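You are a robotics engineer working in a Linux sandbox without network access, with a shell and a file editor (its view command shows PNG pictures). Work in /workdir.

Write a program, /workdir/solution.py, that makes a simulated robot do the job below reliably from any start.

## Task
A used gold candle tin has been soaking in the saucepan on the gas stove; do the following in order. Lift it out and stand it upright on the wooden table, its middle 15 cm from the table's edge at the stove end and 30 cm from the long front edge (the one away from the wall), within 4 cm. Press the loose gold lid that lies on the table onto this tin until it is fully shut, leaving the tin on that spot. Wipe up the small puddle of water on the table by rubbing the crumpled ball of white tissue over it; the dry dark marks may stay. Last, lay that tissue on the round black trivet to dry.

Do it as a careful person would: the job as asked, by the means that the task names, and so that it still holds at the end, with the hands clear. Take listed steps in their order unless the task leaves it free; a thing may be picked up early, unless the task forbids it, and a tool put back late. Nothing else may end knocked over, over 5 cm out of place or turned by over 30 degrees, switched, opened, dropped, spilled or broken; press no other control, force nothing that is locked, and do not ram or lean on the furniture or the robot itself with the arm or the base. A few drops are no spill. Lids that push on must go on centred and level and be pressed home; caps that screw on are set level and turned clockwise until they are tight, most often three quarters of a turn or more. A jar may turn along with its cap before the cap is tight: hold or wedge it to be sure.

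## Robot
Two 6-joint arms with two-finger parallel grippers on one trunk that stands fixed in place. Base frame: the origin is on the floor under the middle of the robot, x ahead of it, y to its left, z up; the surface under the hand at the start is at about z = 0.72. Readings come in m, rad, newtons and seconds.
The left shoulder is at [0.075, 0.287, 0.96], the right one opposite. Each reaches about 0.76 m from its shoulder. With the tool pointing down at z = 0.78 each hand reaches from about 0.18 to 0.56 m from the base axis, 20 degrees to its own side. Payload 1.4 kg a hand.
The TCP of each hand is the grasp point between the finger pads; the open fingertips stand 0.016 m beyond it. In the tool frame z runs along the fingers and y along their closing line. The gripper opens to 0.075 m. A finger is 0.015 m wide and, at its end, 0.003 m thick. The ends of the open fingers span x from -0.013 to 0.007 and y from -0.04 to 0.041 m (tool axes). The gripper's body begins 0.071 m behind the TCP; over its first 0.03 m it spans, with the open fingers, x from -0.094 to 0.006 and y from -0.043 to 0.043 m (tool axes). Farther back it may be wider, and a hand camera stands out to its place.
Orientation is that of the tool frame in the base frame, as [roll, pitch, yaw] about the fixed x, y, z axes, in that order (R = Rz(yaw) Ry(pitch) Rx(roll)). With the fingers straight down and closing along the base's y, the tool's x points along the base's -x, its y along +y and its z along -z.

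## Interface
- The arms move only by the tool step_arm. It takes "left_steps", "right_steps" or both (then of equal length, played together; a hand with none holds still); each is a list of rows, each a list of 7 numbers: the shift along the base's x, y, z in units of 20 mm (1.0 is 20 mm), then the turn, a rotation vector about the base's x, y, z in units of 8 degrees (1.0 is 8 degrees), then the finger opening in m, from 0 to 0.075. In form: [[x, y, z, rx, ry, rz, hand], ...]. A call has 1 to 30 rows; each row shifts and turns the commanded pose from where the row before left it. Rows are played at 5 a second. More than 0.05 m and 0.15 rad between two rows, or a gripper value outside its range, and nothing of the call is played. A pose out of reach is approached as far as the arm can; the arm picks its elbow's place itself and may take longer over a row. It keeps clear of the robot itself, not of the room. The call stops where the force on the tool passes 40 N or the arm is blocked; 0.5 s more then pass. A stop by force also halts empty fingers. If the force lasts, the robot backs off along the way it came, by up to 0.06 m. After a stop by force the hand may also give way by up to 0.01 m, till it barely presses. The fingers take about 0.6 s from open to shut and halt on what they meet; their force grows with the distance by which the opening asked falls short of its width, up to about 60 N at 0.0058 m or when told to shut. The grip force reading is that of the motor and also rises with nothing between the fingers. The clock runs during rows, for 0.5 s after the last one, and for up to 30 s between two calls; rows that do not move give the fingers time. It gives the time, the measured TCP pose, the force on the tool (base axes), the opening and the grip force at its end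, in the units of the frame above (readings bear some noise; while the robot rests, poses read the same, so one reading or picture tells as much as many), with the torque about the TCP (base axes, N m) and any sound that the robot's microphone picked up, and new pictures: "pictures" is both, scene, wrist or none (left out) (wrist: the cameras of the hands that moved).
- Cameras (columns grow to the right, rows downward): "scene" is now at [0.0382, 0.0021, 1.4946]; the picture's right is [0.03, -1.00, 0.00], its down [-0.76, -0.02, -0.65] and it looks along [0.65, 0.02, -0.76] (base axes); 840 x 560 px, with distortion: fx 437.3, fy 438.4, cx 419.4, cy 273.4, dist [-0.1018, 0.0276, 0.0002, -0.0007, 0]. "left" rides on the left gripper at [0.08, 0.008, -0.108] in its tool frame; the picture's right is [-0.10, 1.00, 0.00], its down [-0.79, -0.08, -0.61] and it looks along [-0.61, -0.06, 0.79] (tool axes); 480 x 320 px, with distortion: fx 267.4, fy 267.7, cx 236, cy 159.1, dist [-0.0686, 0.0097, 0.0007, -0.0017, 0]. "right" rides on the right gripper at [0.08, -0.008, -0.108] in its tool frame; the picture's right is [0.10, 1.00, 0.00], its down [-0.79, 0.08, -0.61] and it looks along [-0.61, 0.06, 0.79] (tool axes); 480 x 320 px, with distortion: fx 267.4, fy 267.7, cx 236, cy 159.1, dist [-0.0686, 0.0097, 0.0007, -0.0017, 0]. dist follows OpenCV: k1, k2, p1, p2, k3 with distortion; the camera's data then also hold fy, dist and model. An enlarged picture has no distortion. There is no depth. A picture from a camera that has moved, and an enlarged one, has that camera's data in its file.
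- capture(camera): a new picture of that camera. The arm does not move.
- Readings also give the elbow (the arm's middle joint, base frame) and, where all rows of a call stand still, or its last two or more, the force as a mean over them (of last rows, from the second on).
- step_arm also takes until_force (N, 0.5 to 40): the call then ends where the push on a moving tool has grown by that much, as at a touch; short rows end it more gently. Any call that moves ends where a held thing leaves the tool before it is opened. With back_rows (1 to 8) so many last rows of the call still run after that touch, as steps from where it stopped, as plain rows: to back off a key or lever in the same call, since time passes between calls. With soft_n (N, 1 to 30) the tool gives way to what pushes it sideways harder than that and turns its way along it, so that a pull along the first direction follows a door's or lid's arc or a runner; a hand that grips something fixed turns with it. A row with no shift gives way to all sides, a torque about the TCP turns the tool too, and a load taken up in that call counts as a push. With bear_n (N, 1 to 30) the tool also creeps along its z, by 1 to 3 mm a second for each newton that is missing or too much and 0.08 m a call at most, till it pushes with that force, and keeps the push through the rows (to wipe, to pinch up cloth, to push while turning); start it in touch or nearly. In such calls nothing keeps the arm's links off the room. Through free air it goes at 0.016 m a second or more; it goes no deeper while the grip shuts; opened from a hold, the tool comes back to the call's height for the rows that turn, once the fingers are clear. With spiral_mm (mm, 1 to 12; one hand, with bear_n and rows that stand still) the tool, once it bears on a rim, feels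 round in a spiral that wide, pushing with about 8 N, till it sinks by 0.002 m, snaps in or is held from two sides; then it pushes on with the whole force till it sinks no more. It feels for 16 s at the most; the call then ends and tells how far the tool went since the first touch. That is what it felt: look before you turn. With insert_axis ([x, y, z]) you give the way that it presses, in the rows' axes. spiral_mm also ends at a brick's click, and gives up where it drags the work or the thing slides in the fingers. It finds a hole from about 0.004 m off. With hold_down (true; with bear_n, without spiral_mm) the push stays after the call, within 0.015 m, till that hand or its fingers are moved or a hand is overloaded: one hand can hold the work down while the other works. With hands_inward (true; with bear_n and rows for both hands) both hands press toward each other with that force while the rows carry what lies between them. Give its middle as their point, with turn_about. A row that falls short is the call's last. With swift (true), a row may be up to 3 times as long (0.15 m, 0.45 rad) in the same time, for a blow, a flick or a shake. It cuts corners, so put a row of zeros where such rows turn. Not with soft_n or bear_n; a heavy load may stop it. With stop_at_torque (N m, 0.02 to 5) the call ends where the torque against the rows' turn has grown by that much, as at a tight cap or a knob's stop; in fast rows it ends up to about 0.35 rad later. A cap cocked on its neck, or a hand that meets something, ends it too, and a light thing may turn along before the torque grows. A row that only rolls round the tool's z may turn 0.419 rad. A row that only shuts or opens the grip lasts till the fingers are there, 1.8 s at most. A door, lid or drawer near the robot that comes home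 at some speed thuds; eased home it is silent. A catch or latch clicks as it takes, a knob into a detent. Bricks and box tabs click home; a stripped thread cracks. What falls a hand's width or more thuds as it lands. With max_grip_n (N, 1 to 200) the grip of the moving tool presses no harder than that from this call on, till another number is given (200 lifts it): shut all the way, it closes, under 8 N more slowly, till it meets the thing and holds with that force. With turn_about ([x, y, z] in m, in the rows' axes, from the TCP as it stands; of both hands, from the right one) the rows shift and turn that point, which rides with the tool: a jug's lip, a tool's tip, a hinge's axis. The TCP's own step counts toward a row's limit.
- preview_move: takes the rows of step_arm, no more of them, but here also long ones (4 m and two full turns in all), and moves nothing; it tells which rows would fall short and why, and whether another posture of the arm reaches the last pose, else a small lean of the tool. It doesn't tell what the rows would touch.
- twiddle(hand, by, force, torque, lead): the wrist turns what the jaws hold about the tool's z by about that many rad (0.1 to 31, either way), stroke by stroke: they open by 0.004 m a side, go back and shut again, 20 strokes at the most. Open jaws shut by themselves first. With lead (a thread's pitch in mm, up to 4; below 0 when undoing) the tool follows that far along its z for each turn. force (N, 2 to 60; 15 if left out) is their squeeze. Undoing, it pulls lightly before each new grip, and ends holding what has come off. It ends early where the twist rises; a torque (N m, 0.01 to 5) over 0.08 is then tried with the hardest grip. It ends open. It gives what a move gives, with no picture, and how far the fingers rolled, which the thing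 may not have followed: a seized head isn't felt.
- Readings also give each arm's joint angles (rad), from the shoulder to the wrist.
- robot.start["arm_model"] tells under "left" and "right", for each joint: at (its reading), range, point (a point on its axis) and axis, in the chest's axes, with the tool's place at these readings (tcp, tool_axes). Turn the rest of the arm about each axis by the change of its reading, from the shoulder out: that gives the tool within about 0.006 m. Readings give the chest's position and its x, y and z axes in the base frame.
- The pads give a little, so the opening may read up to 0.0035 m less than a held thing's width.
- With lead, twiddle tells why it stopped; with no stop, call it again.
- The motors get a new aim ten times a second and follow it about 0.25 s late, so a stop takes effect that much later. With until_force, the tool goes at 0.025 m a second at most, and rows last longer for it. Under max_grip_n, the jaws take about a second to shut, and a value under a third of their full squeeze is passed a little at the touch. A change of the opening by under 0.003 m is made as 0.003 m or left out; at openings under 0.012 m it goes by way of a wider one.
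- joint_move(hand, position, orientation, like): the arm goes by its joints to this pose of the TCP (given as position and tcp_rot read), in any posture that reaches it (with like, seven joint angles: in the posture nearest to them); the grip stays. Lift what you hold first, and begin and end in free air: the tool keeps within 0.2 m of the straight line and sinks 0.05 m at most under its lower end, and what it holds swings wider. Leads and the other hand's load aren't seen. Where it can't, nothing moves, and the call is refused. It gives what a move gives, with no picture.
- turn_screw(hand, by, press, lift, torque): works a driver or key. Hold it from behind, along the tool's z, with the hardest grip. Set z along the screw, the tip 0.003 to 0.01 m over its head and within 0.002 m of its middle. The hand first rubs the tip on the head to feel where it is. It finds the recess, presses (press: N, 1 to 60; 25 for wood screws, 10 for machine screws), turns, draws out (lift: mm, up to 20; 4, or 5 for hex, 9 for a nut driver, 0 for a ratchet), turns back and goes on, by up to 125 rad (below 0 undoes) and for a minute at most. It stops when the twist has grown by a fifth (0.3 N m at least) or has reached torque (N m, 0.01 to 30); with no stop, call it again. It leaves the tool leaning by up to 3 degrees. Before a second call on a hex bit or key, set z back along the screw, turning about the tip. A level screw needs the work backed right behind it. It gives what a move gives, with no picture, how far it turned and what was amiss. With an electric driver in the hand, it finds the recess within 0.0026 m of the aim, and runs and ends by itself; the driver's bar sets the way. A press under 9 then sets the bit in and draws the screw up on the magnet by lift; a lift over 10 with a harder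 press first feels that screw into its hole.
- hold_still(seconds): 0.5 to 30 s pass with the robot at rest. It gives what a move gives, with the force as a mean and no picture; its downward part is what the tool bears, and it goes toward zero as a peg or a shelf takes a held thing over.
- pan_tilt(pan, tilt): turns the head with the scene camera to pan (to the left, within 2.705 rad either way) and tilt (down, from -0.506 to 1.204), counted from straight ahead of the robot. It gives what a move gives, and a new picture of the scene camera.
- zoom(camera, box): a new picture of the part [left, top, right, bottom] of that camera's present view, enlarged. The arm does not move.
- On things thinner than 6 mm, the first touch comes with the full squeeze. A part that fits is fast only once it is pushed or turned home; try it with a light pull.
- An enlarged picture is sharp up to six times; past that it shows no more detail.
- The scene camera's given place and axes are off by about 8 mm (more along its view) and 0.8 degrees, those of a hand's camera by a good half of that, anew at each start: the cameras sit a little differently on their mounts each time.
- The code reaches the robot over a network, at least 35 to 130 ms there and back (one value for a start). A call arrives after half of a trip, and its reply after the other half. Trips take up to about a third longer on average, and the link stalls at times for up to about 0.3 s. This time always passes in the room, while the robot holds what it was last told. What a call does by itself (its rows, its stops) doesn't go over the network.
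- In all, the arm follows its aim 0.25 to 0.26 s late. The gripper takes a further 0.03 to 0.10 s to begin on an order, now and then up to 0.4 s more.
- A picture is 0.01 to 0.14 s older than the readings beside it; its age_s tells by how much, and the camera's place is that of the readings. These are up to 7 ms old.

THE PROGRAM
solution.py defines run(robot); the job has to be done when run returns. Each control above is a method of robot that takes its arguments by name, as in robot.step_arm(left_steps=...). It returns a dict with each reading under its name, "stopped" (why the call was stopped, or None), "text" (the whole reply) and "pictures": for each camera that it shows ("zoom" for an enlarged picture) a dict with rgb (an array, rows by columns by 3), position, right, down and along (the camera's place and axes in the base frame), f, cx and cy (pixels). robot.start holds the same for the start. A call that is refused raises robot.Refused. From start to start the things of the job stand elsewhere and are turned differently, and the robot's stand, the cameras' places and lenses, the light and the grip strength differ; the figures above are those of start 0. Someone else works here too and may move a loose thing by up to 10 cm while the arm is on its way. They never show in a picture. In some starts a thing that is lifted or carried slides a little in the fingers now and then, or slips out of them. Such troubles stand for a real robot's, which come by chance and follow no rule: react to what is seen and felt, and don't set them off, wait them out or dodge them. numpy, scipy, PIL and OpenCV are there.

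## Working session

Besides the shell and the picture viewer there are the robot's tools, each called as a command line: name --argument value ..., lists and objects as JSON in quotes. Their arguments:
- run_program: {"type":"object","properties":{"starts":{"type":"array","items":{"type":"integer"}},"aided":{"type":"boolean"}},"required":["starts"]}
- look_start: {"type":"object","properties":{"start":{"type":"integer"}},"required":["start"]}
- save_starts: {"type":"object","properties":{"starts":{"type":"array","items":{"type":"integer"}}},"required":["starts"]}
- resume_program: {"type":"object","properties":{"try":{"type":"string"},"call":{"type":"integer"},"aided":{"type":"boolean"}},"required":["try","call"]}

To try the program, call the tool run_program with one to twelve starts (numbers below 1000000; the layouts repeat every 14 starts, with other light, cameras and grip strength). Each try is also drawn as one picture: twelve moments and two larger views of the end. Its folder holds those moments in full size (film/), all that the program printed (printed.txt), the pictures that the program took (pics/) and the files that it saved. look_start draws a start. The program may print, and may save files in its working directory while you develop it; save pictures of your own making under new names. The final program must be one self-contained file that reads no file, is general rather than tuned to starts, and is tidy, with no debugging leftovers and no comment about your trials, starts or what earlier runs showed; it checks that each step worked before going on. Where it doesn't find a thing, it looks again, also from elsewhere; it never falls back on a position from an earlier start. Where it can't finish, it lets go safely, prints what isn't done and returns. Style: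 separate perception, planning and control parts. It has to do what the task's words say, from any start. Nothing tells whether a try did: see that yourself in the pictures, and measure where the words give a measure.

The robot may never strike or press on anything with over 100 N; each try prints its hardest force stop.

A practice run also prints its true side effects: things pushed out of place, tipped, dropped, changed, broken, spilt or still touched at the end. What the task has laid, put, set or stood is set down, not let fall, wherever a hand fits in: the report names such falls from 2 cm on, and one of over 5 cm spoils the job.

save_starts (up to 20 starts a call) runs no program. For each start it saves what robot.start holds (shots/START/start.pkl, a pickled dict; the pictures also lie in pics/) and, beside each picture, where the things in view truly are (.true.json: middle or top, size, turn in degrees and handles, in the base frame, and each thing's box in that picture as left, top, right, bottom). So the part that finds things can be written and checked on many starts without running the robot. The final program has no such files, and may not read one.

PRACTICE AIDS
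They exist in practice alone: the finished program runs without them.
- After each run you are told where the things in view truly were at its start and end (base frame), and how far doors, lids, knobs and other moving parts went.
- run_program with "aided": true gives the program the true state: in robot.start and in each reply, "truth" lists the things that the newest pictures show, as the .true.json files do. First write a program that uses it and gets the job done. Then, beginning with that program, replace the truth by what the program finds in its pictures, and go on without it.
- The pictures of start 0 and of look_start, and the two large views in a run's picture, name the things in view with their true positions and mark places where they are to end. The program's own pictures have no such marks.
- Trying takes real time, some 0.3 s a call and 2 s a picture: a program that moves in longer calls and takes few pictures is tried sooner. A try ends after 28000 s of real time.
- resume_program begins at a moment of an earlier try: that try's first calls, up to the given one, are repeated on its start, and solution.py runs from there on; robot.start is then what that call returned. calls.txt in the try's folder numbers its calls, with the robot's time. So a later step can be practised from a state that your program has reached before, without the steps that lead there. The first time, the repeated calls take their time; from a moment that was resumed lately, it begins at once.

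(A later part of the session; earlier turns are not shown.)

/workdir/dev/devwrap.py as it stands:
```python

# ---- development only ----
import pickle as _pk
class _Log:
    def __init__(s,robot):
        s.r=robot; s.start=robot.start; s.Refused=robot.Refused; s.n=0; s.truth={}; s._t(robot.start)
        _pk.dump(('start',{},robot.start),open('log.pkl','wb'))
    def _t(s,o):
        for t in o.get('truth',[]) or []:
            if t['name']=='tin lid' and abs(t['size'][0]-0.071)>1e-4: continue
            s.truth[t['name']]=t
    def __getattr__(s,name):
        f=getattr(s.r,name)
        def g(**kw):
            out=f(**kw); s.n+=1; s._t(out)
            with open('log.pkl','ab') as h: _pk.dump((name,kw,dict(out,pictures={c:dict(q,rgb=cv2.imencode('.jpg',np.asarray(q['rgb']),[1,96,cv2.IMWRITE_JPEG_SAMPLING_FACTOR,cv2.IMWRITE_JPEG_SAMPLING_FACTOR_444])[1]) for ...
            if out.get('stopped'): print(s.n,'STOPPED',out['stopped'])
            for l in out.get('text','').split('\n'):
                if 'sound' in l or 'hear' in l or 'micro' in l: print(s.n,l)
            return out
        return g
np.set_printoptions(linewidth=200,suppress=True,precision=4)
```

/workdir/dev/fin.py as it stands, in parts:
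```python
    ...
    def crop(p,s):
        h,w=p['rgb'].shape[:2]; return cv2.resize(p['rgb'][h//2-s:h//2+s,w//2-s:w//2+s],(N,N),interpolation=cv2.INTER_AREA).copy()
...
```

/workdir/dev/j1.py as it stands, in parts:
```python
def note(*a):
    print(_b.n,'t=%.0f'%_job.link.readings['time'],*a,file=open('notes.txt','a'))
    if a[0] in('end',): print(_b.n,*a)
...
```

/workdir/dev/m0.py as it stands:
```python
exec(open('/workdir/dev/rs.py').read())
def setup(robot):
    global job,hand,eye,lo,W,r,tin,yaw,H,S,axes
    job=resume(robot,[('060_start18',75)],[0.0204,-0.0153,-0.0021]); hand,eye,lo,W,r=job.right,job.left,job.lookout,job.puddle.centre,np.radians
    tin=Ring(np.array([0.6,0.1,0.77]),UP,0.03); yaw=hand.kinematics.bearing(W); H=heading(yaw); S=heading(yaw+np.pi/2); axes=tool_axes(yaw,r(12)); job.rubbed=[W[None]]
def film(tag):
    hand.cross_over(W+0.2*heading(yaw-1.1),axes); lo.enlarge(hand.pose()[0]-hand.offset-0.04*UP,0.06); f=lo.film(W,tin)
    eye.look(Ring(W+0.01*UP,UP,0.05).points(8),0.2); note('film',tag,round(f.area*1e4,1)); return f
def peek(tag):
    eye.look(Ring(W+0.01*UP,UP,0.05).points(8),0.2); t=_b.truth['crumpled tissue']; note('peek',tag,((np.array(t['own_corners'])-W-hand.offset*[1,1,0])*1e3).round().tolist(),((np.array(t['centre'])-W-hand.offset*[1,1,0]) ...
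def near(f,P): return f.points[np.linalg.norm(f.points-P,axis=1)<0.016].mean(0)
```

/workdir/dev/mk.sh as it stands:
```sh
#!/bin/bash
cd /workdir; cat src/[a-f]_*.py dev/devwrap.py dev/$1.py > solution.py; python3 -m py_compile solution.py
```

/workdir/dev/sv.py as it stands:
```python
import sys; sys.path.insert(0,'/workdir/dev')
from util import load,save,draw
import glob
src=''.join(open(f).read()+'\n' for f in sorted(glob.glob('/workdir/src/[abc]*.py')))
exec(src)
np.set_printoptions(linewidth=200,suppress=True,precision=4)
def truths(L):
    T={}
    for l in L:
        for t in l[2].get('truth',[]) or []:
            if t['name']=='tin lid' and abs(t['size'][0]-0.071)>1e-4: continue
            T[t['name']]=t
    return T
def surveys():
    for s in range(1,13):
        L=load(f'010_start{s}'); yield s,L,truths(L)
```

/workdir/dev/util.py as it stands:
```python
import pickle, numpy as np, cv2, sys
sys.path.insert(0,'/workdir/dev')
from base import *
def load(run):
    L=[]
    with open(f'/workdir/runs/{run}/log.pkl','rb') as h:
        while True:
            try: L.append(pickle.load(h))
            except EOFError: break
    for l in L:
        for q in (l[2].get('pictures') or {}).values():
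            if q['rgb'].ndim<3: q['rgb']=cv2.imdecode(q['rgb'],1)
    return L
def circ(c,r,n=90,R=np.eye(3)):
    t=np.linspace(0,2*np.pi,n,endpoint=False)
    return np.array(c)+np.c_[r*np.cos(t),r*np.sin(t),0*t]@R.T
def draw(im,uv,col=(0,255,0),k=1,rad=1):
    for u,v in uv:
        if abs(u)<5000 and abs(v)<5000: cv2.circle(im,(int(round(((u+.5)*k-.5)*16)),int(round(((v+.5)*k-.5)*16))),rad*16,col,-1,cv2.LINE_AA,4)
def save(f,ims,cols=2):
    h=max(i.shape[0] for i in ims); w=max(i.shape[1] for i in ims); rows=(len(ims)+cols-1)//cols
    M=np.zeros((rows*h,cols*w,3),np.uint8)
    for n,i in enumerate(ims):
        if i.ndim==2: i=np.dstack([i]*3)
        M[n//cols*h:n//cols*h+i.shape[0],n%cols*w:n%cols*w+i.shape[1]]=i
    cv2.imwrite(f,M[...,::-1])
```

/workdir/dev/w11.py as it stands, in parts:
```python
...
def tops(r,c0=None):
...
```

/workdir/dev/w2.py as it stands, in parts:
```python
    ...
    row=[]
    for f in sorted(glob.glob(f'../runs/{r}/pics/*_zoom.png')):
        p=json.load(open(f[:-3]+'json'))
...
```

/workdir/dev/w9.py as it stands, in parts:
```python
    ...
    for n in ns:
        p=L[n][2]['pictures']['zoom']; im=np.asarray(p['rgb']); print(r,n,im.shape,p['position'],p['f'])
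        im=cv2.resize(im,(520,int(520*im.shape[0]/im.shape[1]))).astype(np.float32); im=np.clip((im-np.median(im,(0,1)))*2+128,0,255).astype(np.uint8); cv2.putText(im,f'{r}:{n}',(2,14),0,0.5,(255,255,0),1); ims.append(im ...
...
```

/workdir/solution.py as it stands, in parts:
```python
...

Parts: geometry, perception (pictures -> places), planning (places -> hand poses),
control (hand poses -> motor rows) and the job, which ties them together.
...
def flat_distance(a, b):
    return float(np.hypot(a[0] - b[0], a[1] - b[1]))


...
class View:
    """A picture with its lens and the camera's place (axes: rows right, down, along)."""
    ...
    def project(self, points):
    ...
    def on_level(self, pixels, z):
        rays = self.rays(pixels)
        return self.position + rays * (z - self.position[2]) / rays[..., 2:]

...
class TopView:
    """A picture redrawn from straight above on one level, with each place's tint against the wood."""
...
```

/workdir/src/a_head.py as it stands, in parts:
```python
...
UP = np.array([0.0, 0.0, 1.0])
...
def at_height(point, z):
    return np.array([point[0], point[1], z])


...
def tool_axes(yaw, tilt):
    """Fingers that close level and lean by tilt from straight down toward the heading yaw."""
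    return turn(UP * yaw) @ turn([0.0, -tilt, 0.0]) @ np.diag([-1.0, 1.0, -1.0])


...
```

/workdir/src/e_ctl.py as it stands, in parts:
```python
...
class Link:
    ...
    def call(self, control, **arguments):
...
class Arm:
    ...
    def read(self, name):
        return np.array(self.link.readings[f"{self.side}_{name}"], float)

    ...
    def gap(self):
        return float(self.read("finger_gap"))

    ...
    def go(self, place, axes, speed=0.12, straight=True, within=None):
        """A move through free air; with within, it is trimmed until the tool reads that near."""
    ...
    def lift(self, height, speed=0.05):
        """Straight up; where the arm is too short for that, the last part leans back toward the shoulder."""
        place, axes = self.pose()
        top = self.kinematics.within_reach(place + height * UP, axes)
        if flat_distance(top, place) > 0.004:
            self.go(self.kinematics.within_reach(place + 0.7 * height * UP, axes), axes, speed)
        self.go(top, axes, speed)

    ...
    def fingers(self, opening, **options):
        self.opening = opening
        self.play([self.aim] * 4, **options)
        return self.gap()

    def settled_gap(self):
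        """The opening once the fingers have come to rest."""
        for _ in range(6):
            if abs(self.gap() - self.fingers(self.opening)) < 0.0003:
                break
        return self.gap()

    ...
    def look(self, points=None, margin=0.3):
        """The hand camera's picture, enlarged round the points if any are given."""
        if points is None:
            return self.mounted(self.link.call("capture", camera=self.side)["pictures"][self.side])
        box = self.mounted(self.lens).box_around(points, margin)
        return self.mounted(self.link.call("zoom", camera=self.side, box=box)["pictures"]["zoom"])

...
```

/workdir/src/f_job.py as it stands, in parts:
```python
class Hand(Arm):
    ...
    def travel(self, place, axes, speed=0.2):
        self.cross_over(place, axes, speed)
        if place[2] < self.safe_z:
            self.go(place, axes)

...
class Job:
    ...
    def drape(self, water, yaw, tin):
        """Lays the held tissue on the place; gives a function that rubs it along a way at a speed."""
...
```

```bash
cd /workdir; cp dev/final_8ecc.py.txt solution.py; md5sum solution.py; cd dev; cut -c1-150 ../runs/062_start18/notes.txt | grep -v "peek [1-4]"; cat > w14.py <<'E'
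from sv import *
ims=[]
for r in sys.argv[1:]:
    L=load(r); tops=[]; row=[]
    for n,l in enumerate(L):
        if l[0]!='zoom': continue
        p=l[2]['pictures']['zoom']; v=View(p)
        if l[1]['camera']=='left':
            im=np.asarray(p['rgb'])[165:255,130:430][::-1,::-1].astype(np.float32); im=cv2.resize(im,(390,230),interpolation=cv2.INTER_CUBIC); im=np.clip((im-140)*1.7+125,0,255).astype(np.uint8).copy(); cv2.putText(im,r[:3]+'_'+r[9:]+':'+str(n),(2,12),0,0.42,(255,255,0),1); row.append(im); continue
        if l[1]['camera']!='scene': continue
        c=v.on_level(v.size/2,.72)
        if flat_distance(c,[0.42,-0.228])>0.04: continue
        T=TopView(v,c+[0.015,0,0],0.06,0.12/460); px=v.project(T.points).astype(np.float32)
        m=cv2.remap(np.asarray(p['rgb']).copy(),px[...,0],px[...,1],cv2.INTER_LINEAR,borderMode=cv2.BORDER_REPLICATE)[::-1,::-1]
        tops.append(cv2.resize(np.clip((m-np.median(m,(0,1)))*3+128,0,255).astype(np.uint8),(230,230),interpolation=cv2.INTER_AREA).copy())
    ims+=[row[i] for i in (0,1,2,4,7,8)]+tops
save('b.png',ims,4)
E
python3 w14.py 062_start18
```

```text
8ecc3eeeebf935e4bb82c908b9d0e369  solution.py
1 t=235 drop [ 15.0744 -18.3738   0.    ]
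4 t=238 peek hang [[22.0, -16.0, 96.0], [10.0, -12.0, 37.0], [30.0, -22.0, 24.0], [54.0, 4.0, 55.0]] [ 28. -14.  54.]
7 t=242 peek down [[7.0, -13.0, 63.0], [-2.0, -7.0, 6.0], [19.0, -21.0, 0.0], [34.0, 4.0, 18.0]] [ 12. -11.  23.]
9 t=268 peek 0 [[7.0, -13.0, 63.0], [-2.0, -7.0, 5.0], [19.0, -21.0, 0.0], [32.0, 5.0, 17.0]] [ 12. -11.  23.]
19 t=397 peek 5 [[7.0, -13.0, 63.0], [-2.0, -7.0, 5.0], [19.0, -21.0, 0.0], [32.0, 5.0, 17.0]] [ 12. -11.  23.]
24 t=401 film end 8.6
```

View /workdir/dev/b.png

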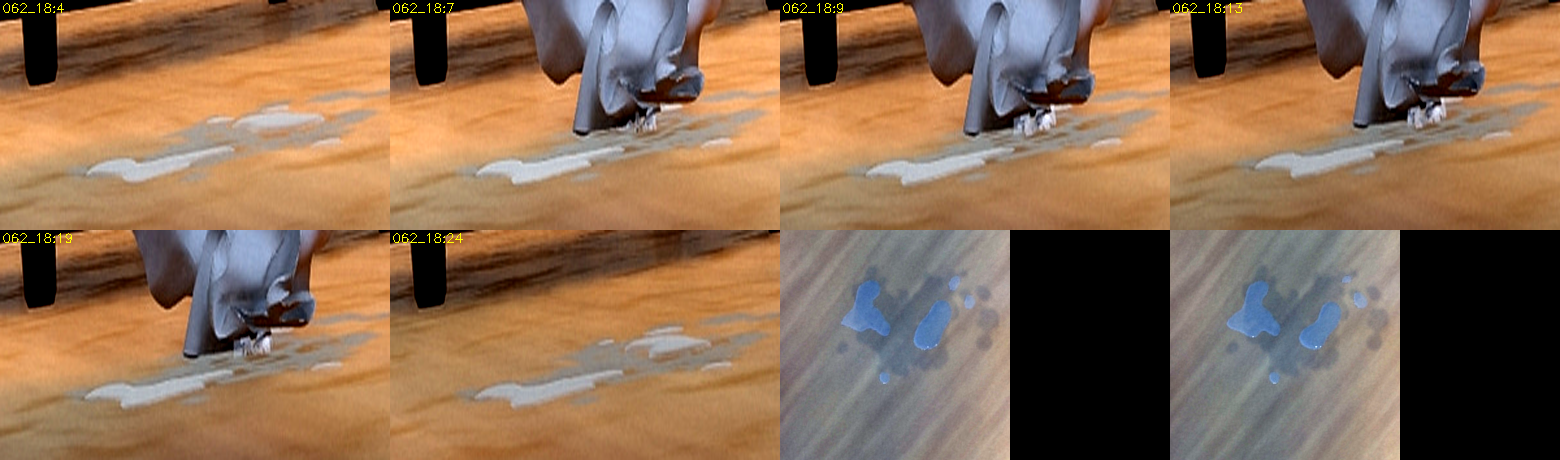

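```bash
cd /workdir; cat > dev/m2.py <<'E'
exec(open('/workdir/dev/m0.py').read())
def run(robot):
    setup(robot); f=lo.film(W,tin)
    for k,C in enumerate((near(f,W+[0.018,-0.018,0]),near(f,W+[0.02,0.018,0]))):
        rub=job.drape(C,yaw,tin); peek('down'); hand.fingers(0.02)
        for _ in range(2): job.link.call('hold_still',seconds=20)
        peek('loose'); hand.look()
        note('gap',hand.fingers(0.0,max_grip_n=2),hand.settled_gap(),hand.read('grip_force')); film(k)
E
dev/mk.sh m2
```

```text
(no output)
```

resume_program --try "060_start18" --call 75 --aided true

```text
start 18: the program ran to its end; ended at 352 s after 37 calls; force stops 0; side effects: tissue wad is still touched; picture: runs/063_start18/film.png
truly, at the start (base frame, m): used tin middle [0.389, 0.234, 0.775], turned -45.0 degrees; table middle top [0.601, -0.177, 0.72], turned -45.0 degrees; crumpled tissue middle [0.658, -0.156, 0.729], its own corners [[0.613, -0.15, 0.726], [0.663, -0.19, 0.72], [0.699, -0.158, 0.72], [0.656, -0.124, 0.721]], 61% lying open; trivet top [0.601, -0.442, 0.738], turned -17.0 degrees; saucepan middle [0.431, 0.176, 0.785], turned -57.0 degrees; gas knob middle [0.272, 0.213, 0.644], turned to -0.0 degrees (shut 0.0, open -120.0); tin lid middle [0.58, -0.042, 0.726], turned -45.0 degrees; pen cap middle [0.623, 0.198, 0.724], turned -108.0 degrees; bottle cap middle [0.691, 0.158, 0.772], turned -37.0 degrees; tin lid middle [0.677, 0.226, 0.769], turned -47.0 degrees; tin lid middle [0.704, 0.104, 0.769], turned -51.0 degrees; fineliner pen middle [0.66, 0.188, 0.724], turned -108.0 degrees; oil bottle middle [0.691, 0.158, 0.749], turned -37.0 degrees; candle tin middle [0.677, 0.226, 0.747], turned -47.0 degrees; tin lid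 middle [0.701, 0.036, 0.751], turned -43.0 degrees; bottle cap middle [0.716, 0.165, 0.772], turned 75.0 degrees
truly, at the end (base frame, m): table middle top [0.601, -0.177, 0.72], turned -45.0 degrees; crumpled tissue middle [0.558, -0.354, 0.806], its own corners [[0.55, -0.358, 0.845], [0.544, -0.354, 0.792], [0.562, -0.362, 0.777], [0.575, -0.334, 0.805]], 16% lying open; trivet top [0.601, -0.442, 0.738], turned -17.0 degrees; trivet middle [0.601, -0.442, 0.729], turned -17.0 degrees; gas knob middle [0.272, 0.213, 0.644], turned to -0.0 degrees (shut 0.0, open -120.0); saucepan middle [0.431, 0.176, 0.785], turned -57.0 degrees; tin lid middle [0.58, -0.042, 0.726], turned -45.0 degrees; lighter middle [0.69, -0.062, 0.726], turned -15.0 degrees; scale power button middle [0.842, -0.195, 0.744], slid to -0.0 (shut 0.0, open 0.001); scale tare button middle [0.855, -0.205, 0.744], slid to -0.0 (shut 0.0, open 0.001); pen cap middle [0.623, 0.198, 0.724], turned -108.0 degrees; thermometer power button middle [0.793, -0.65, 0.738], slid to -0.0 (shut 0.0, open 0.001); paper tissue middle [0.921, -0.334, 0.72], its own corners [[0.861, -0.374, 0.72], [0.958, -0.396, 0.72], [0.981, -0.293, 0.72], [0.883, -0.271, 0.72]], 100% lying open; candle tin middle [0.701, 0.036, 0.738], turned -43.0 degrees; tin lid middle [0.701, 0.036, 0.751], turned -43.0 degrees; wooden stick middle [0.835, -0.08, 0.765], turned -63.0 degrees
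truly, parts that move: gas knob turns from 0 (shut) to -120 (open) degrees: -0 at the start, -0 to -0 on the way, -0 at the end; scale power button slides from 0 (shut) to 1 (open) mm: -0 at the start, -0 to -0 on the way, -0 at the end; scale tare button slides from 0 (shut) to 1 (open) mm: -0 at the start, -0 to -0 on the way, -0 at the end; thermometer power button slides from 0 (shut) to 1 (open) mm: -0 at the start, -0 to -0 on the way, -0 at the end; notebook cover turns from 0 (shut) to 178 (open) degrees: -0 at the start, -0 to -0 on the way, -0 at the end
```

```bash
cd /workdir; cp dev/final_8ecc.py.txt solution.py; cd dev; grep "gap\|film" ../runs/063_start18/notes.txt; sed -i 's/\[row\[i\] for i in (0,1,2,4,7,8)\]/row/; s/ims,4)/ims,3)/' w14.py; python3 w14.py 063_start18
```

```text
14 t=289 gap 0.0012 0.0012 34.7
19 t=294 film 0 9.3
32 t=348 gap 0.0014 0.0014 22.3
37 t=352 film 1 8.1
```

View /workdir/dev/b.png

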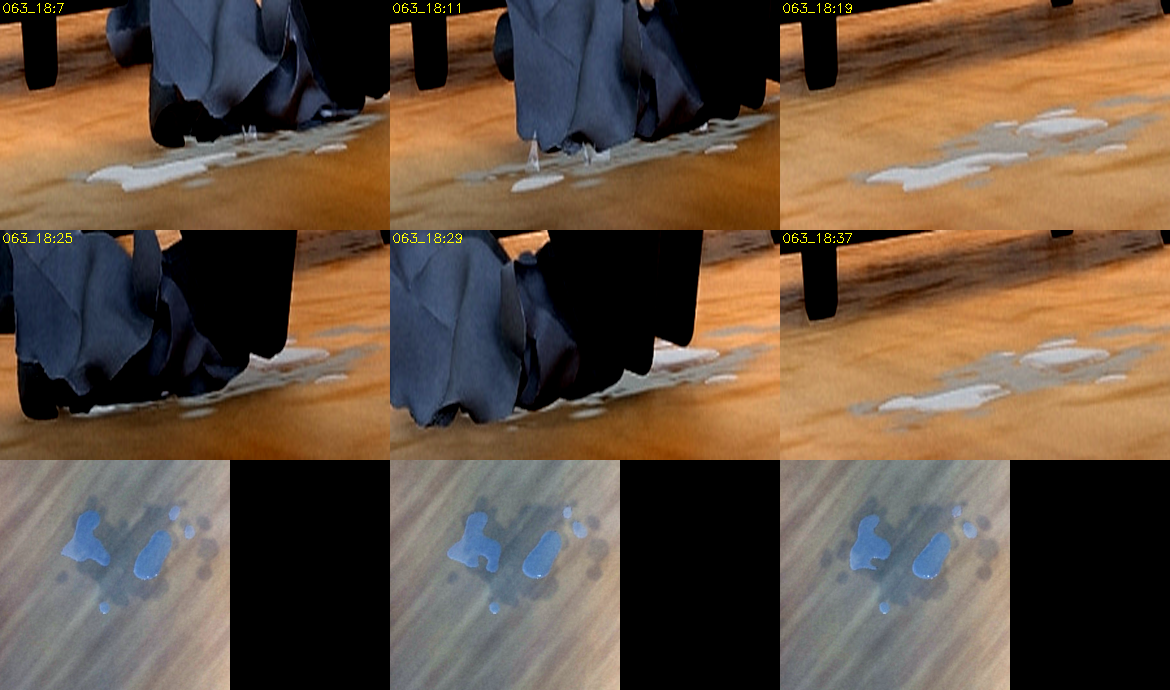

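```bash
cd /workdir; cat > dev/m3.py <<'E'
exec(open('/workdir/dev/m0.py').read())
def run(robot):
    setup(robot); f=lo.film(W,tin); C=near(f,W+[0.018,-0.018,0])
    D=W+hand.offset-0.035*H; ax=tool_axes(yaw,r(8)); T=ax@[0,0,0.016]
    hand.travel(D-T+0.07*UP,ax); hand.go(D-T+0.004*UP,ax,0.04); hand.fingers(0.07,max_grip_n=200); hand.lift(0.04); c=np.array(peek('laid')['centre'])
    G=at_height(c,0.72+hand.offset[2])-T
    hand.go(G+0.03*UP,ax,0.05); hand.go(G+0.001*UP,ax,0.04,within=0.002)
    note('gap',hand.fingers(0.0,max_grip_n=200),hand.settled_gap(),hand.read('grip_force')); peek('squeezed')
    hand.lift(0.025); job.link.call('hold_still',seconds=15); note('gap',hand.gap(),hand.read('grip_force')); peek('held'); hand.look(); film('wrung')
    P=C+hand.offset-T; hand.travel(P+0.03*UP,ax); hand.go(P+0.001*UP,ax,0.03); hand.fingers(0.015); job.link.call('hold_still',seconds=20); peek('dab')
    note('gap',hand.fingers(0.0,max_grip_n=3),hand.settled_gap(),hand.read('grip_force')); film('dab')
E
dev/mk.sh m3
```

```text
(no output)
```

resume_program --try "060_start18" --call 75 --aided true

```text
start 18: the program ran to its end; ended at 311 s after 34 calls; force stops 0; side effects: tissue wad is still touched; picture: runs/064_start18/film.png
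truly, at the start (base frame, m): used tin middle [0.389, 0.234, 0.775], turned -45.0 degrees; table middle top [0.601, -0.177, 0.72], turned -45.0 degrees; crumpled tissue middle [0.658, -0.156, 0.729], its own corners [[0.613, -0.15, 0.726], [0.663, -0.19, 0.72], [0.699, -0.158, 0.72], [0.656, -0.124, 0.721]], 61% lying open; trivet top [0.601, -0.442, 0.738], turned -17.0 degrees; saucepan middle [0.431, 0.176, 0.785], turned -57.0 degrees; gas knob middle [0.272, 0.213, 0.644], turned to -0.0 degrees (shut 0.0, open -120.0); tin lid middle [0.58, -0.042, 0.726], turned -45.0 degrees; pen cap middle [0.623, 0.198, 0.724], turned -108.0 degrees; bottle cap middle [0.691, 0.158, 0.772], turned -37.0 degrees; tin lid middle [0.677, 0.226, 0.769], turned -47.0 degrees; tin lid middle [0.704, 0.104, 0.769], turned -51.0 degrees; fineliner pen middle [0.66, 0.188, 0.724], turned -108.0 degrees; oil bottle middle [0.691, 0.158, 0.749], turned -37.0 degrees; candle tin middle [0.677, 0.226, 0.747], turned -47.0 degrees; tin lid middle [0.701, 0.036, 0.751], turned -43.0 degrees; bottle cap middle [0.716, 0.165, 0.772], turned 75.0 degrees
truly, at the end (base frame, m): table middle top [0.601, -0.177, 0.72], turned -45.0 degrees; crumpled tissue middle [0.539, -0.363, 0.834], its own corners [[0.543, -0.362, 0.844], [0.53, -0.365, 0.828], [0.532, -0.366, 0.828], [0.557, -0.365, 0.839]], 7% lying open; trivet top [0.601, -0.442, 0.738], turned -17.0 degrees; trivet middle [0.601, -0.442, 0.729], turned -17.0 degrees; gas knob middle [0.272, 0.213, 0.644], turned to -0.0 degrees (shut 0.0, open -120.0); saucepan middle [0.431, 0.176, 0.785], turned -57.0 degrees; tin lid middle [0.58, -0.042, 0.726], turned -45.0 degrees; lighter middle [0.69, -0.062, 0.726], turned -15.0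 degrees; scale power button middle [0.842, -0.195, 0.744], slid to -0.0 (shut 0.0, open 0.001); scale tare button middle [0.855, -0.205, 0.744], slid to -0.0 (shut 0.0, open 0.001); pen cap middle [0.623, 0.198, 0.724], turned -108.0 degrees; thermometer power button middle [0.793, -0.65, 0.738], slid to -0.0 (shut 0.0, open 0.001); paper tissue middle [0.921, -0.334, 0.72], its own corners [[0.861, -0.374, 0.72], [0.958, -0.396, 0.72], [0.981, -0.293, 0.72], [0.883, -0.271, 0.72]], 100% lying open; candle tin middle [0.701, 0.036, 0.738], turned -43.0 degrees; tin lid middle [0.701, 0.036, 0.751], turned -43.0 degrees; wooden stick middle [0.835, -0.08, 0.765], turned -63.0 degrees
truly, parts that move: gas knob turns from 0 (shut) to -120 (open) degrees: -0 at the start, -0 to -0 on the way, -0 at the end; scale power button slides from 0 (shut) to 1 (open) mm: -0 at the start, -0 to -0 on the way, -0 at the end; scale tare button slides from 0 (shut) to 1 (open) mm: -0 at the start, -0 to -0 on the way, -0 at the end; thermometer power button slides from 0 (shut) to 1 (open) mm: -0 at the start, -0 to -0 on the way, -0 at the end; notebook cover turns from 0 (shut) to 178 (open) degrees: -0 at the start, -0 to -0 on the way, -0 at the end
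```

```bash
cd /workdir; cp dev/final_8ecc.py.txt solution.py; cd dev; grep "gap\|film" ../runs/064_start18/notes.txt; python3 w14.py 064_start18
```

```text
11 t=253 gap 0.0026 0.0026 51.7
14 t=270 gap 0.0026 52.2
21 t=275 film wrung 9.4
29 t=306 gap 0.003 0.003 25.6
34 t=311 film dab 8.1
```

View /workdir/dev/b.png

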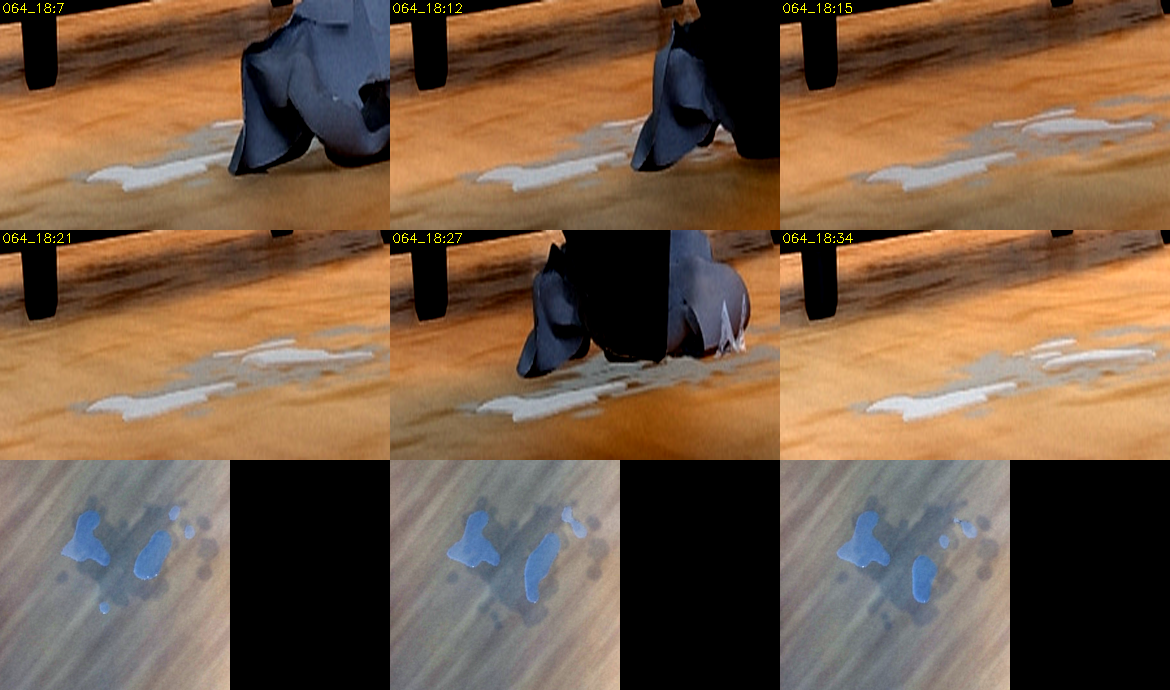

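```bash
cd /workdir/dev; cat > w15.py <<'E'
from sv import *
import json,os
ims=[]
for r in sys.argv[1:]:
    out=[]
    for f in sorted(glob.glob(f'../runs/{r}/pics/*_zoom.png')):
        p=json.load(open(f[:-3]+'json'))
        if p['position'][2]<1.3: continue
        rgb=cv2.imread(f)[...,::-1]; p['rgb']=rgb; v=View(p); c=v.on_level(v.size/2,.73)
        if c[1]>-0.05 or c[0]<0.45: continue
        h,w=rgb.shape[:2]; crop=rgb[h//2-170:h//2+170,w//2-170:w//2+170]; b=cv2.GaussianBlur(crop.astype(np.float32),(0,0),1.5)
        m=ndimage.binary_opening((b[...,2]>0.8*b[...,0])&(b.min(-1)>95),iterations=5); lab,k=ndimage.label(m)
        if not k: continue
        m=lab==np.bincount(lab[lab>0]).argmax()
        if m.sum()<6000 or np.linalg.norm(np.array(ndimage.center_of_mass(m))-170)>45: continue
        out.append((np.percentile(b[...,1][m],[50,90,98]),crop))
    if len(out)<2: print(r,'-'); continue
    q=out[-1][0]/out[0][0]; print(r,out[0][0].round(),out[-1][0].round(),q.round(2))
    for o in (out[0],out[-1]):
        im=cv2.resize(o[1],(190,190),interpolation=cv2.INTER_AREA).copy(); cv2.putText(im,f'{r[9:]} {o[0][2]:.0f}',(2,12),0,0.45,(255,255,0),1); ims.append(im)
save('b.png',ims,8)
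E
python3 w15.py 059_start10{4,5,6,7,8,9} 052_start100 052_start101 054_start102 054_start103 054_start110 054_start113
```

```text
059_start104 [211. 235. 240.] [154. 182. 188.] [0.73 0.77 0.78]
059_start105 [221. 245. 249.] [169. 198. 204.] [0.77 0.81 0.82]
059_start106 [215. 239. 243.] [167. 193. 203.] [0.78 0.8  0.83]
059_start107 -
059_start108 [217. 236. 239.] [170. 194. 199.] [0.79 0.82 0.83]
059_start109 [223. 246. 250.] [163. 190. 200.] [0.73 0.77 0.8 ]
052_start100 [217. 241. 245.] [172. 196. 202.] [0.79 0.81 0.82]
052_start101 [204. 226. 229.] [137. 162. 169.] [0.67 0.72 0.74]
054_start102 [206. 231. 235.] [154. 179. 187.] [0.75 0.77 0.79]
054_start103 [249. 255. 255.] [188. 221. 228.] [0.76 0.87 0.89]
054_start110 [190. 215. 221.] [154. 178. 182.] [0.81 0.83 0.82]
054_start113 -
```

View /workdir/dev/b.png

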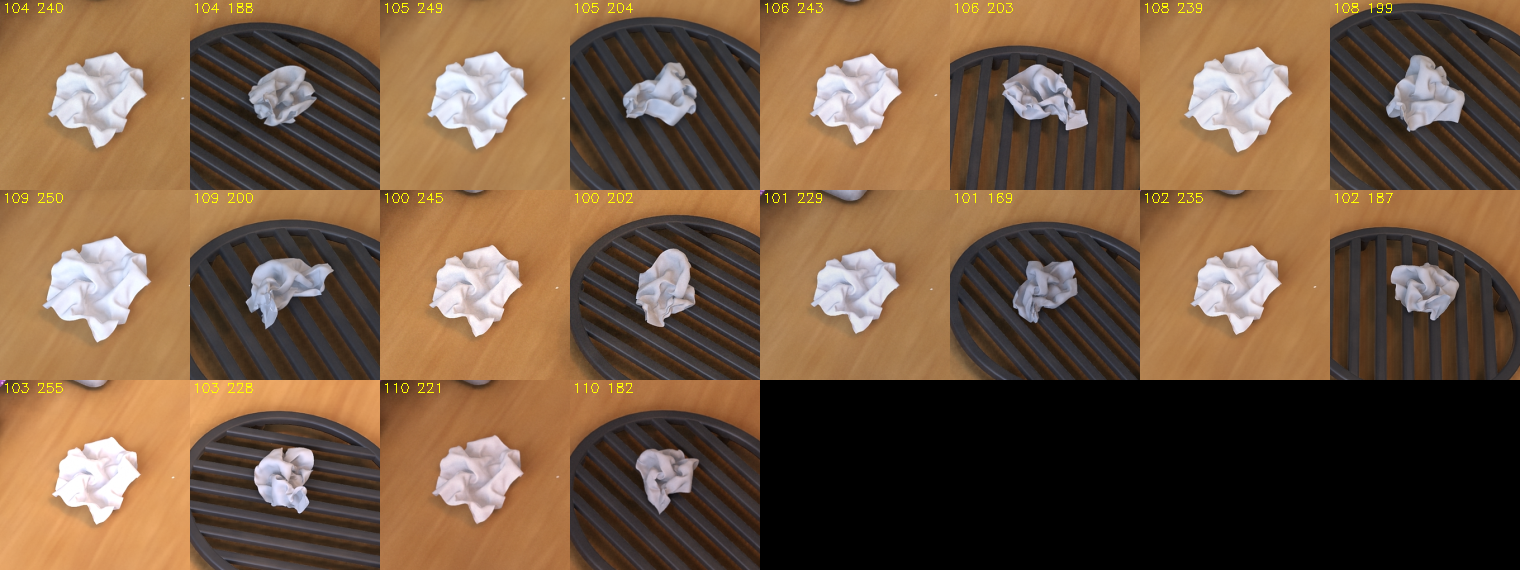

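```bash
cd /workdir; md5sum solution.py dev/final_8ecc.py.txt; wc -l solution.py; ls; ls dev | head -100
```

```text
8ecc3eeeebf935e4bb82c908b9d0e369  solution.py
8ecc3eeeebf935e4bb82c908b9d0e369  dev/final_8ecc.py.txt
1572 solution.py
__pycache__
dev
pics
runs
shots
solution.py
src
src_bak1
src_bak2
src_bak3
src_old
start0
a.png
b.png
base.py
both.py
crop.py
devwrap.py
e1.py
e10.py
e10a.py
e11.py
e2.py
e3.py
e4.py
e5.py
e6.py
e7.py
e8.py
e9.py
fin.py
final.sh
final_8ecc.py.txt
fl.py
j1.py
j2.py
j3.py
j4.py
j5.py
j6.py
j7.py
j8.py
j9.py
jl.py
k1.py
k2.py
k3.py
k4.py
k5.py
k6.py
k7.py
k8.py
k9.py
kin.py
lid.sh
m0.png
m0.py
m1.png
m1.py
m2.png
m2.py
m3.png
m3.py
mk.sh
mont.py
pk.py
pl.py
rs.py
show.py
summ.py
sv.py
t.py
t10.py
t11.py
t12.py
t13.py
t14.py
t15.py
t16.py
t17.py
t18.py
t19.py
t2.py
t3.py
t4.py
t5.py
t6.py
t7.py
t8.py
t9.py
t_plan.py
util.py
w1.py
w10.py
w11.py
w12.py
w13.py
w14.py
w15.py
w2.py
w3.py
w4.py
w5.py
w6.py
w7.py
w8.py
w8b.py
w9.py
wbase.py
wet.py
```

run_program --starts '[111,112,114,115]'

```text
start 111: the program ran to its end; ended at 491 s after 258 calls; force stops 0; side effects: none; picture: runs/065_start111/film.png
truly, at the start (base frame, m): used tin middle [0.389, 0.233, 0.775], turned -45.0 degrees; table middle top [0.601, -0.177, 0.72], turned -45.0 degrees; crumpled tissue middle [0.658, -0.157, 0.729], its own corners [[0.613, -0.15, 0.726], [0.663, -0.19, 0.72], [0.699, -0.158, 0.72], [0.656, -0.124, 0.721]], 61% lying open; trivet top [0.522, -0.368, 0.738], turned 44.0 degrees; saucepan middle [0.431, 0.176, 0.785], turned -57.0 degrees; trivet middle [0.522, -0.368, 0.729], turned 44.0 degrees; tin lid middle [0.58, -0.042, 0.726], turned -45.0 degrees; gas knob middle [0.272, 0.213, 0.644], turned to -0.0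 degrees (shut 0.0, open -120.0); pen cap middle [0.623, 0.198, 0.724], turned -108.0 degrees; lighter middle [0.69, -0.062, 0.726], turned -15.0 degrees; bottle cap middle [0.692, 0.158, 0.772], turned -37.0 degrees; tin lid middle [0.677, 0.226, 0.769], turned -47.0 degrees; tin lid middle [0.704, 0.103, 0.769], turned -51.0 degrees; fineliner pen middle [0.66, 0.187, 0.724], turned -108.0 degrees; oil bottle middle [0.692, 0.158, 0.749], turned -37.0 degrees; candle tin middle [0.677, 0.226, 0.747], turned -47.0 degrees
truly, at the end (base frame, m): used tin middle [0.45, -0.09, 0.747], turned -81.0 degrees; table middle top [0.601, -0.177, 0.72], turned -45.0 degrees; crumpled tissue middle [0.514, -0.351, 0.744], its own corners [[0.493, -0.349, 0.748], [0.5, -0.365, 0.74], [0.535, -0.376, 0.739], [0.512, -0.328, 0.739]], 27% lying open; trivet top [0.522, -0.368, 0.738], turned 44.0 degrees; saucepan middle [0.431, 0.176, 0.785], turned -57.0 degrees; trivet middle [0.522, -0.368, 0.729], turned 44.0 degrees; gas knob middle [0.272, 0.213, 0.644], turned to -0.0 degrees (shut 0.0, open -120.0)
truly, parts that move: gas knob turns from 0 (shut) to -120 (open) degrees: -0 at the start, -0 to -0 on the way, -0 at the end; lighter button slides from 0 (shut) to 4 (open) mm: -0 at the start, -0 to -0 on the way, -0 at the end; scale power button slides from 0 (shut) to 1 (open) mm: -0 at the start, -0 to -0 on the way, -0 at the end; notebook cover turns from 0 (shut) to 178 (open) degrees: -0 at the start, -0 to -0 on the way, -0 at the end
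Setback: the fingers do not get round the lid
Setback: the right arm stopped: stopped in row 6 (right hand): the held thing left the tool; the commanded pose is now the measured one
The soaked tissue leaves drops and a thin film on 17 square cm

start 112: the program ran to its end; ended at 447 s after 211 calls; force stops 0; side effects: none; picture: runs/065_start112/film.png
truly, at the start (base frame, m): used tin middle [0.389, 0.233, 0.775], turned -45.0 degrees; table middle top [0.601, -0.177, 0.72], turned -45.0 degrees; crumpled tissue middle [0.658, -0.157, 0.729], its own corners [[0.613, -0.15, 0.726], [0.663, -0.19, 0.72], [0.699, -0.158, 0.72], [0.656, -0.124, 0.721]], 61% lying open; trivet top [0.556, -0.457, 0.738], turned -122.0 degrees; saucepan middle [0.431, 0.176, 0.785], turned -57.0 degrees; tin lid middle [0.58, -0.042, 0.726], turned -45.0 degrees; gas knob middle [0.272, 0.213, 0.644], turned to -0.0 degrees (shut 0.0, open -120.0); bottle cap middle [0.712, 0.326, 0.907], turned -45.0 degrees; brown bottle middle [0.712, 0.326, 0.816], turned -45.0 degrees
truly, at the end (base frame, m): used tin middle [0.447, -0.103, 0.747], turned -85.0 degrees; table middle top [0.601, -0.177, 0.72], turned -45.0 degrees; crumpled tissue middle [0.568, -0.455, 0.744], its own corners [[0.538, -0.451, 0.753], [0.578, -0.457, 0.738], [0.614, -0.461, 0.744], [0.555, -0.438, 0.74]], 37% lying open; trivet top [0.556, -0.457, 0.738], turned -122.0 degrees; saucepan middle [0.431, 0.176, 0.785], turned -57.0 degrees; trivet middle [0.556, -0.457, 0.729], turned -122.0 degrees; gas knob middle [0.272, 0.213, 0.644], turned to -0.0 degrees (shut 0.0, open -120.0)
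truly, parts that move: gas knob turns from 0 (shut) to -120 (open) degrees: -0 at the start, -0 to -0 on the way, -0 at the end; lighter button slides from 0 (shut) to 4 (open) mm: -0 at the start, -0 to -0 on the way, -0 at the end; scale power button slides from 0 (shut) to 1 (open) mm: -0 at the start, -0 to -0 on the way, -0 at the end; notebook cover turns from 0 (shut) to 178 (open) degrees: -0 at the start, -0 to -0 on the way, -0 at the end
The soaked tissue leaves drops and a thin film on 10 square cm

start 114: the program ran to its end; ended at 415 s after 194 calls; force stops 0; side effects: none; picture: runs/065_start114/film.png
truly, at the start (base frame, m): used tin middle [0.389, 0.233, 0.775], turned -45.0 degrees; table middle top [0.601, -0.177, 0.72], turned -45.0 degrees; crumpled tissue middle [0.658, -0.157, 0.729], its own corners [[0.613, -0.15, 0.726], [0.663, -0.19, 0.72], [0.699, -0.158, 0.72], [0.656, -0.124, 0.721]], 61% lying open; trivet top [0.583, -0.315, 0.738], turned 44.0 degrees; saucepan middle [0.431, 0.176, 0.785], turned -57.0 degrees; gas knob middle [0.272, 0.213, 0.644], turned to -0.0 degrees (shut 0.0, open -120.0); tin lid middle [0.58, -0.042, 0.726], turned -45.0 degrees; pen cap middle [0.623, 0.198, 0.724], turned -108.0 degrees; bottle cap middle [0.692, 0.158, 0.772], turned -37.0 degrees; tin lid middle [0.677, 0.226, 0.769], turned -47.0 degrees; fineliner pen middle [0.66, 0.187, 0.724], turned -108.0 degrees; tin lid middle [0.704, 0.103, 0.769], turned -51.0 degrees; oil bottle middle [0.692, 0.158, 0.749], turned -37.0 degrees; candle tin middle [0.677, 0.226, 0.747], turned -47.0 degrees; tin lid middle [0.701, 0.035, 0.751], turned -43.0 degrees; bottle cap middle [0.716, 0.165, 0.772], turned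 75.0 degrees
truly, at the end (base frame, m): used tin middle [0.433, -0.092, 0.747], turned -87.0 degrees; table middle top [0.601, -0.177, 0.72], turned -45.0 degrees; crumpled tissue middle [0.591, -0.301, 0.747], its own corners [[0.563, -0.286, 0.745], [0.586, -0.305, 0.743], [0.605, -0.306, 0.745], [0.606, -0.284, 0.743]], 24% lying open; trivet top [0.583, -0.315, 0.738], turned 44.0 degrees; saucepan middle [0.431, 0.176, 0.785], turned -57.0 degrees; gas knob middle [0.272, 0.213, 0.644], turned to -0.0 degrees (shut 0.0, open -120.0)
truly, parts that move: gas knob turns from 0 (shut) to -120 (open) degrees: -0 at the start, -0 to -0 on the way, -0 at the end; lighter button slides from 0 (shut) to 4 (open) mm: -0 at the start, -0 to -0 on the way, -0 at the end; scale power button slides from 0 (shut) to 1 (open) mm: -0 at the start, -0 to -0 on the way, -0 at the end; scale tare button slides from 0 (shut) to 1 (open) mm: -0 at the start, -0 to -0 on the way, -0 at the end; scale light button slides from 0 (shut) to 1 (open) mm: -0 at the start, -0 to -0 on the way, -0 at the end; notebook cover turns from 0 (shut) to 178 (open) degrees: -0 at the start, -0 to -0 on the way, -0 at the end
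The soaked tissue leaves drops and a thin film on 8 square cm

start 115: the program ran to its end; ended at 437 s after 222 calls; force stops 0; side effects: none; picture: runs/065_start115/film.png
truly, at the start (base frame, m): used tin middle [0.424, 0.198, 0.775], turned -45.0 degrees; table middle top [0.636, -0.212, 0.72], turned -45.0 degrees; crumpled tissue middle [0.694, -0.192, 0.729], its own corners [[0.648, -0.185, 0.726], [0.698, -0.226, 0.72], [0.734, -0.194, 0.72], [0.691, -0.159, 0.721]], 61% lying open; saucepan middle [0.467, 0.141, 0.785], turned -57.0 degrees; tin lid middle [0.615, -0.078, 0.726], turned -45.0 degrees; trivet middle [0.607, -0.387, 0.729], turned 22.0 degrees; gas knob middle [0.308, 0.178, 0.644], turned to -0.0 degrees (shut 0.0, open -120.0); bottle cap middle [0.748, 0.29, 0.907], turned -45.0 degrees
truly, at the end (base frame, m): used tin middle [0.493, -0.111, 0.747], turned -70.0 degrees; table middle top [0.636, -0.212, 0.72], turned -45.0 degrees; crumpled tissue middle [0.612, -0.366, 0.743], its own corners [[0.59, -0.349, 0.746], [0.604, -0.378, 0.739], [0.639, -0.383, 0.74], [0.624, -0.34, 0.744]], 36% lying open; trivet top [0.607, -0.387, 0.738], turned 22.0 degrees; saucepan middle [0.467, 0.141, 0.785], turned -57.0 degrees
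truly, parts that move: gas knob turns from 0 (shut) to -120 (open) degrees: -0 at the start, -0 to -0 on the way, -0 at the end; lighter button slides from 0 (shut) to 4 (open) mm: -0 at the start, -0 to -0 on the way, -0 at the end; scale power button slides from 0 (shut) to 1 (open) mm: -0 at the start, -0 to -0 on the way, -0 at the end; notebook cover turns from 0 (shut) to 178 (open) degrees: -0 at the start, -0 to -0 on the way, -0 at the end
The soaked tissue leaves drops and a thin film on 12 square cm
```

```bash
cd /workdir/dev; cat fin.py; for s in 111 112 114 115; do echo == $s; cat ../runs/065_start$s/printed.txt; done; python3 fin.py ../runs/065_start111 ../runs/065_start112 ../runs/065_start114 ../runs/065_start115
```

```text
# fin.py runs... : tin, puddle at each look, tissue on trivet from the program's own pictures
from sv import *
import json,os
ims=[]; N=220
for r in sys.argv[1:]:
    P=[]
    for f in sorted(glob.glob(f'../runs/{r}/pics/*_zoom.png')):
        p=json.load(open(f[:-3]+'json'))
        if p['position'][2]>1.3: p['rgb']=cv2.imread(f)[...,::-1]; v=View(p); p['c']=v.on_level(v.size/2,.72); P.append(p)
    films=[p for p in P if p['f']<2350 and flat_distance(p['c'],[0.425,-0.228])<0.075]
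    def crop(p,s):
        h,w=p['rgb'].shape[:2]; return cv2.resize(p['rgb'][h//2-s:h//2+s,w//2-s:w//2+s],(N,N),interpolation=cv2.INTER_AREA).copy()
    def enh(m): return np.clip((m-np.median(m,(0,1)))*3+128,0,255).astype(np.uint8)
    mid=[enh(crop(f,220)) for f in films[:1]+films[1:][-4:]]; mid+=[np.zeros((N,N,3),np.uint8)]*(5-len(mid))
    row=[crop(P[-3],170)]+mid+[crop(P[-2],280)]
    cv2.putText(row[0],r,(4,16),0,0.55,(255,255,0),1); ims+=row
save('a.png',ims,7)
== 111
Setback: the fingers do not get round the lid
Setback: the right arm stopped: stopped in row 6 (right hand): the held thing left the tool; the commanded pose is now the measured one
The soaked tissue leaves drops and a thin film on 17 square cm
== 112
The soaked tissue leaves drops and a thin film on 10 square cm
== 114
The soaked tissue leaves drops and a thin film on 8 square cm
== 115
The soaked tissue leaves drops and a thin film on 12 square cm
```

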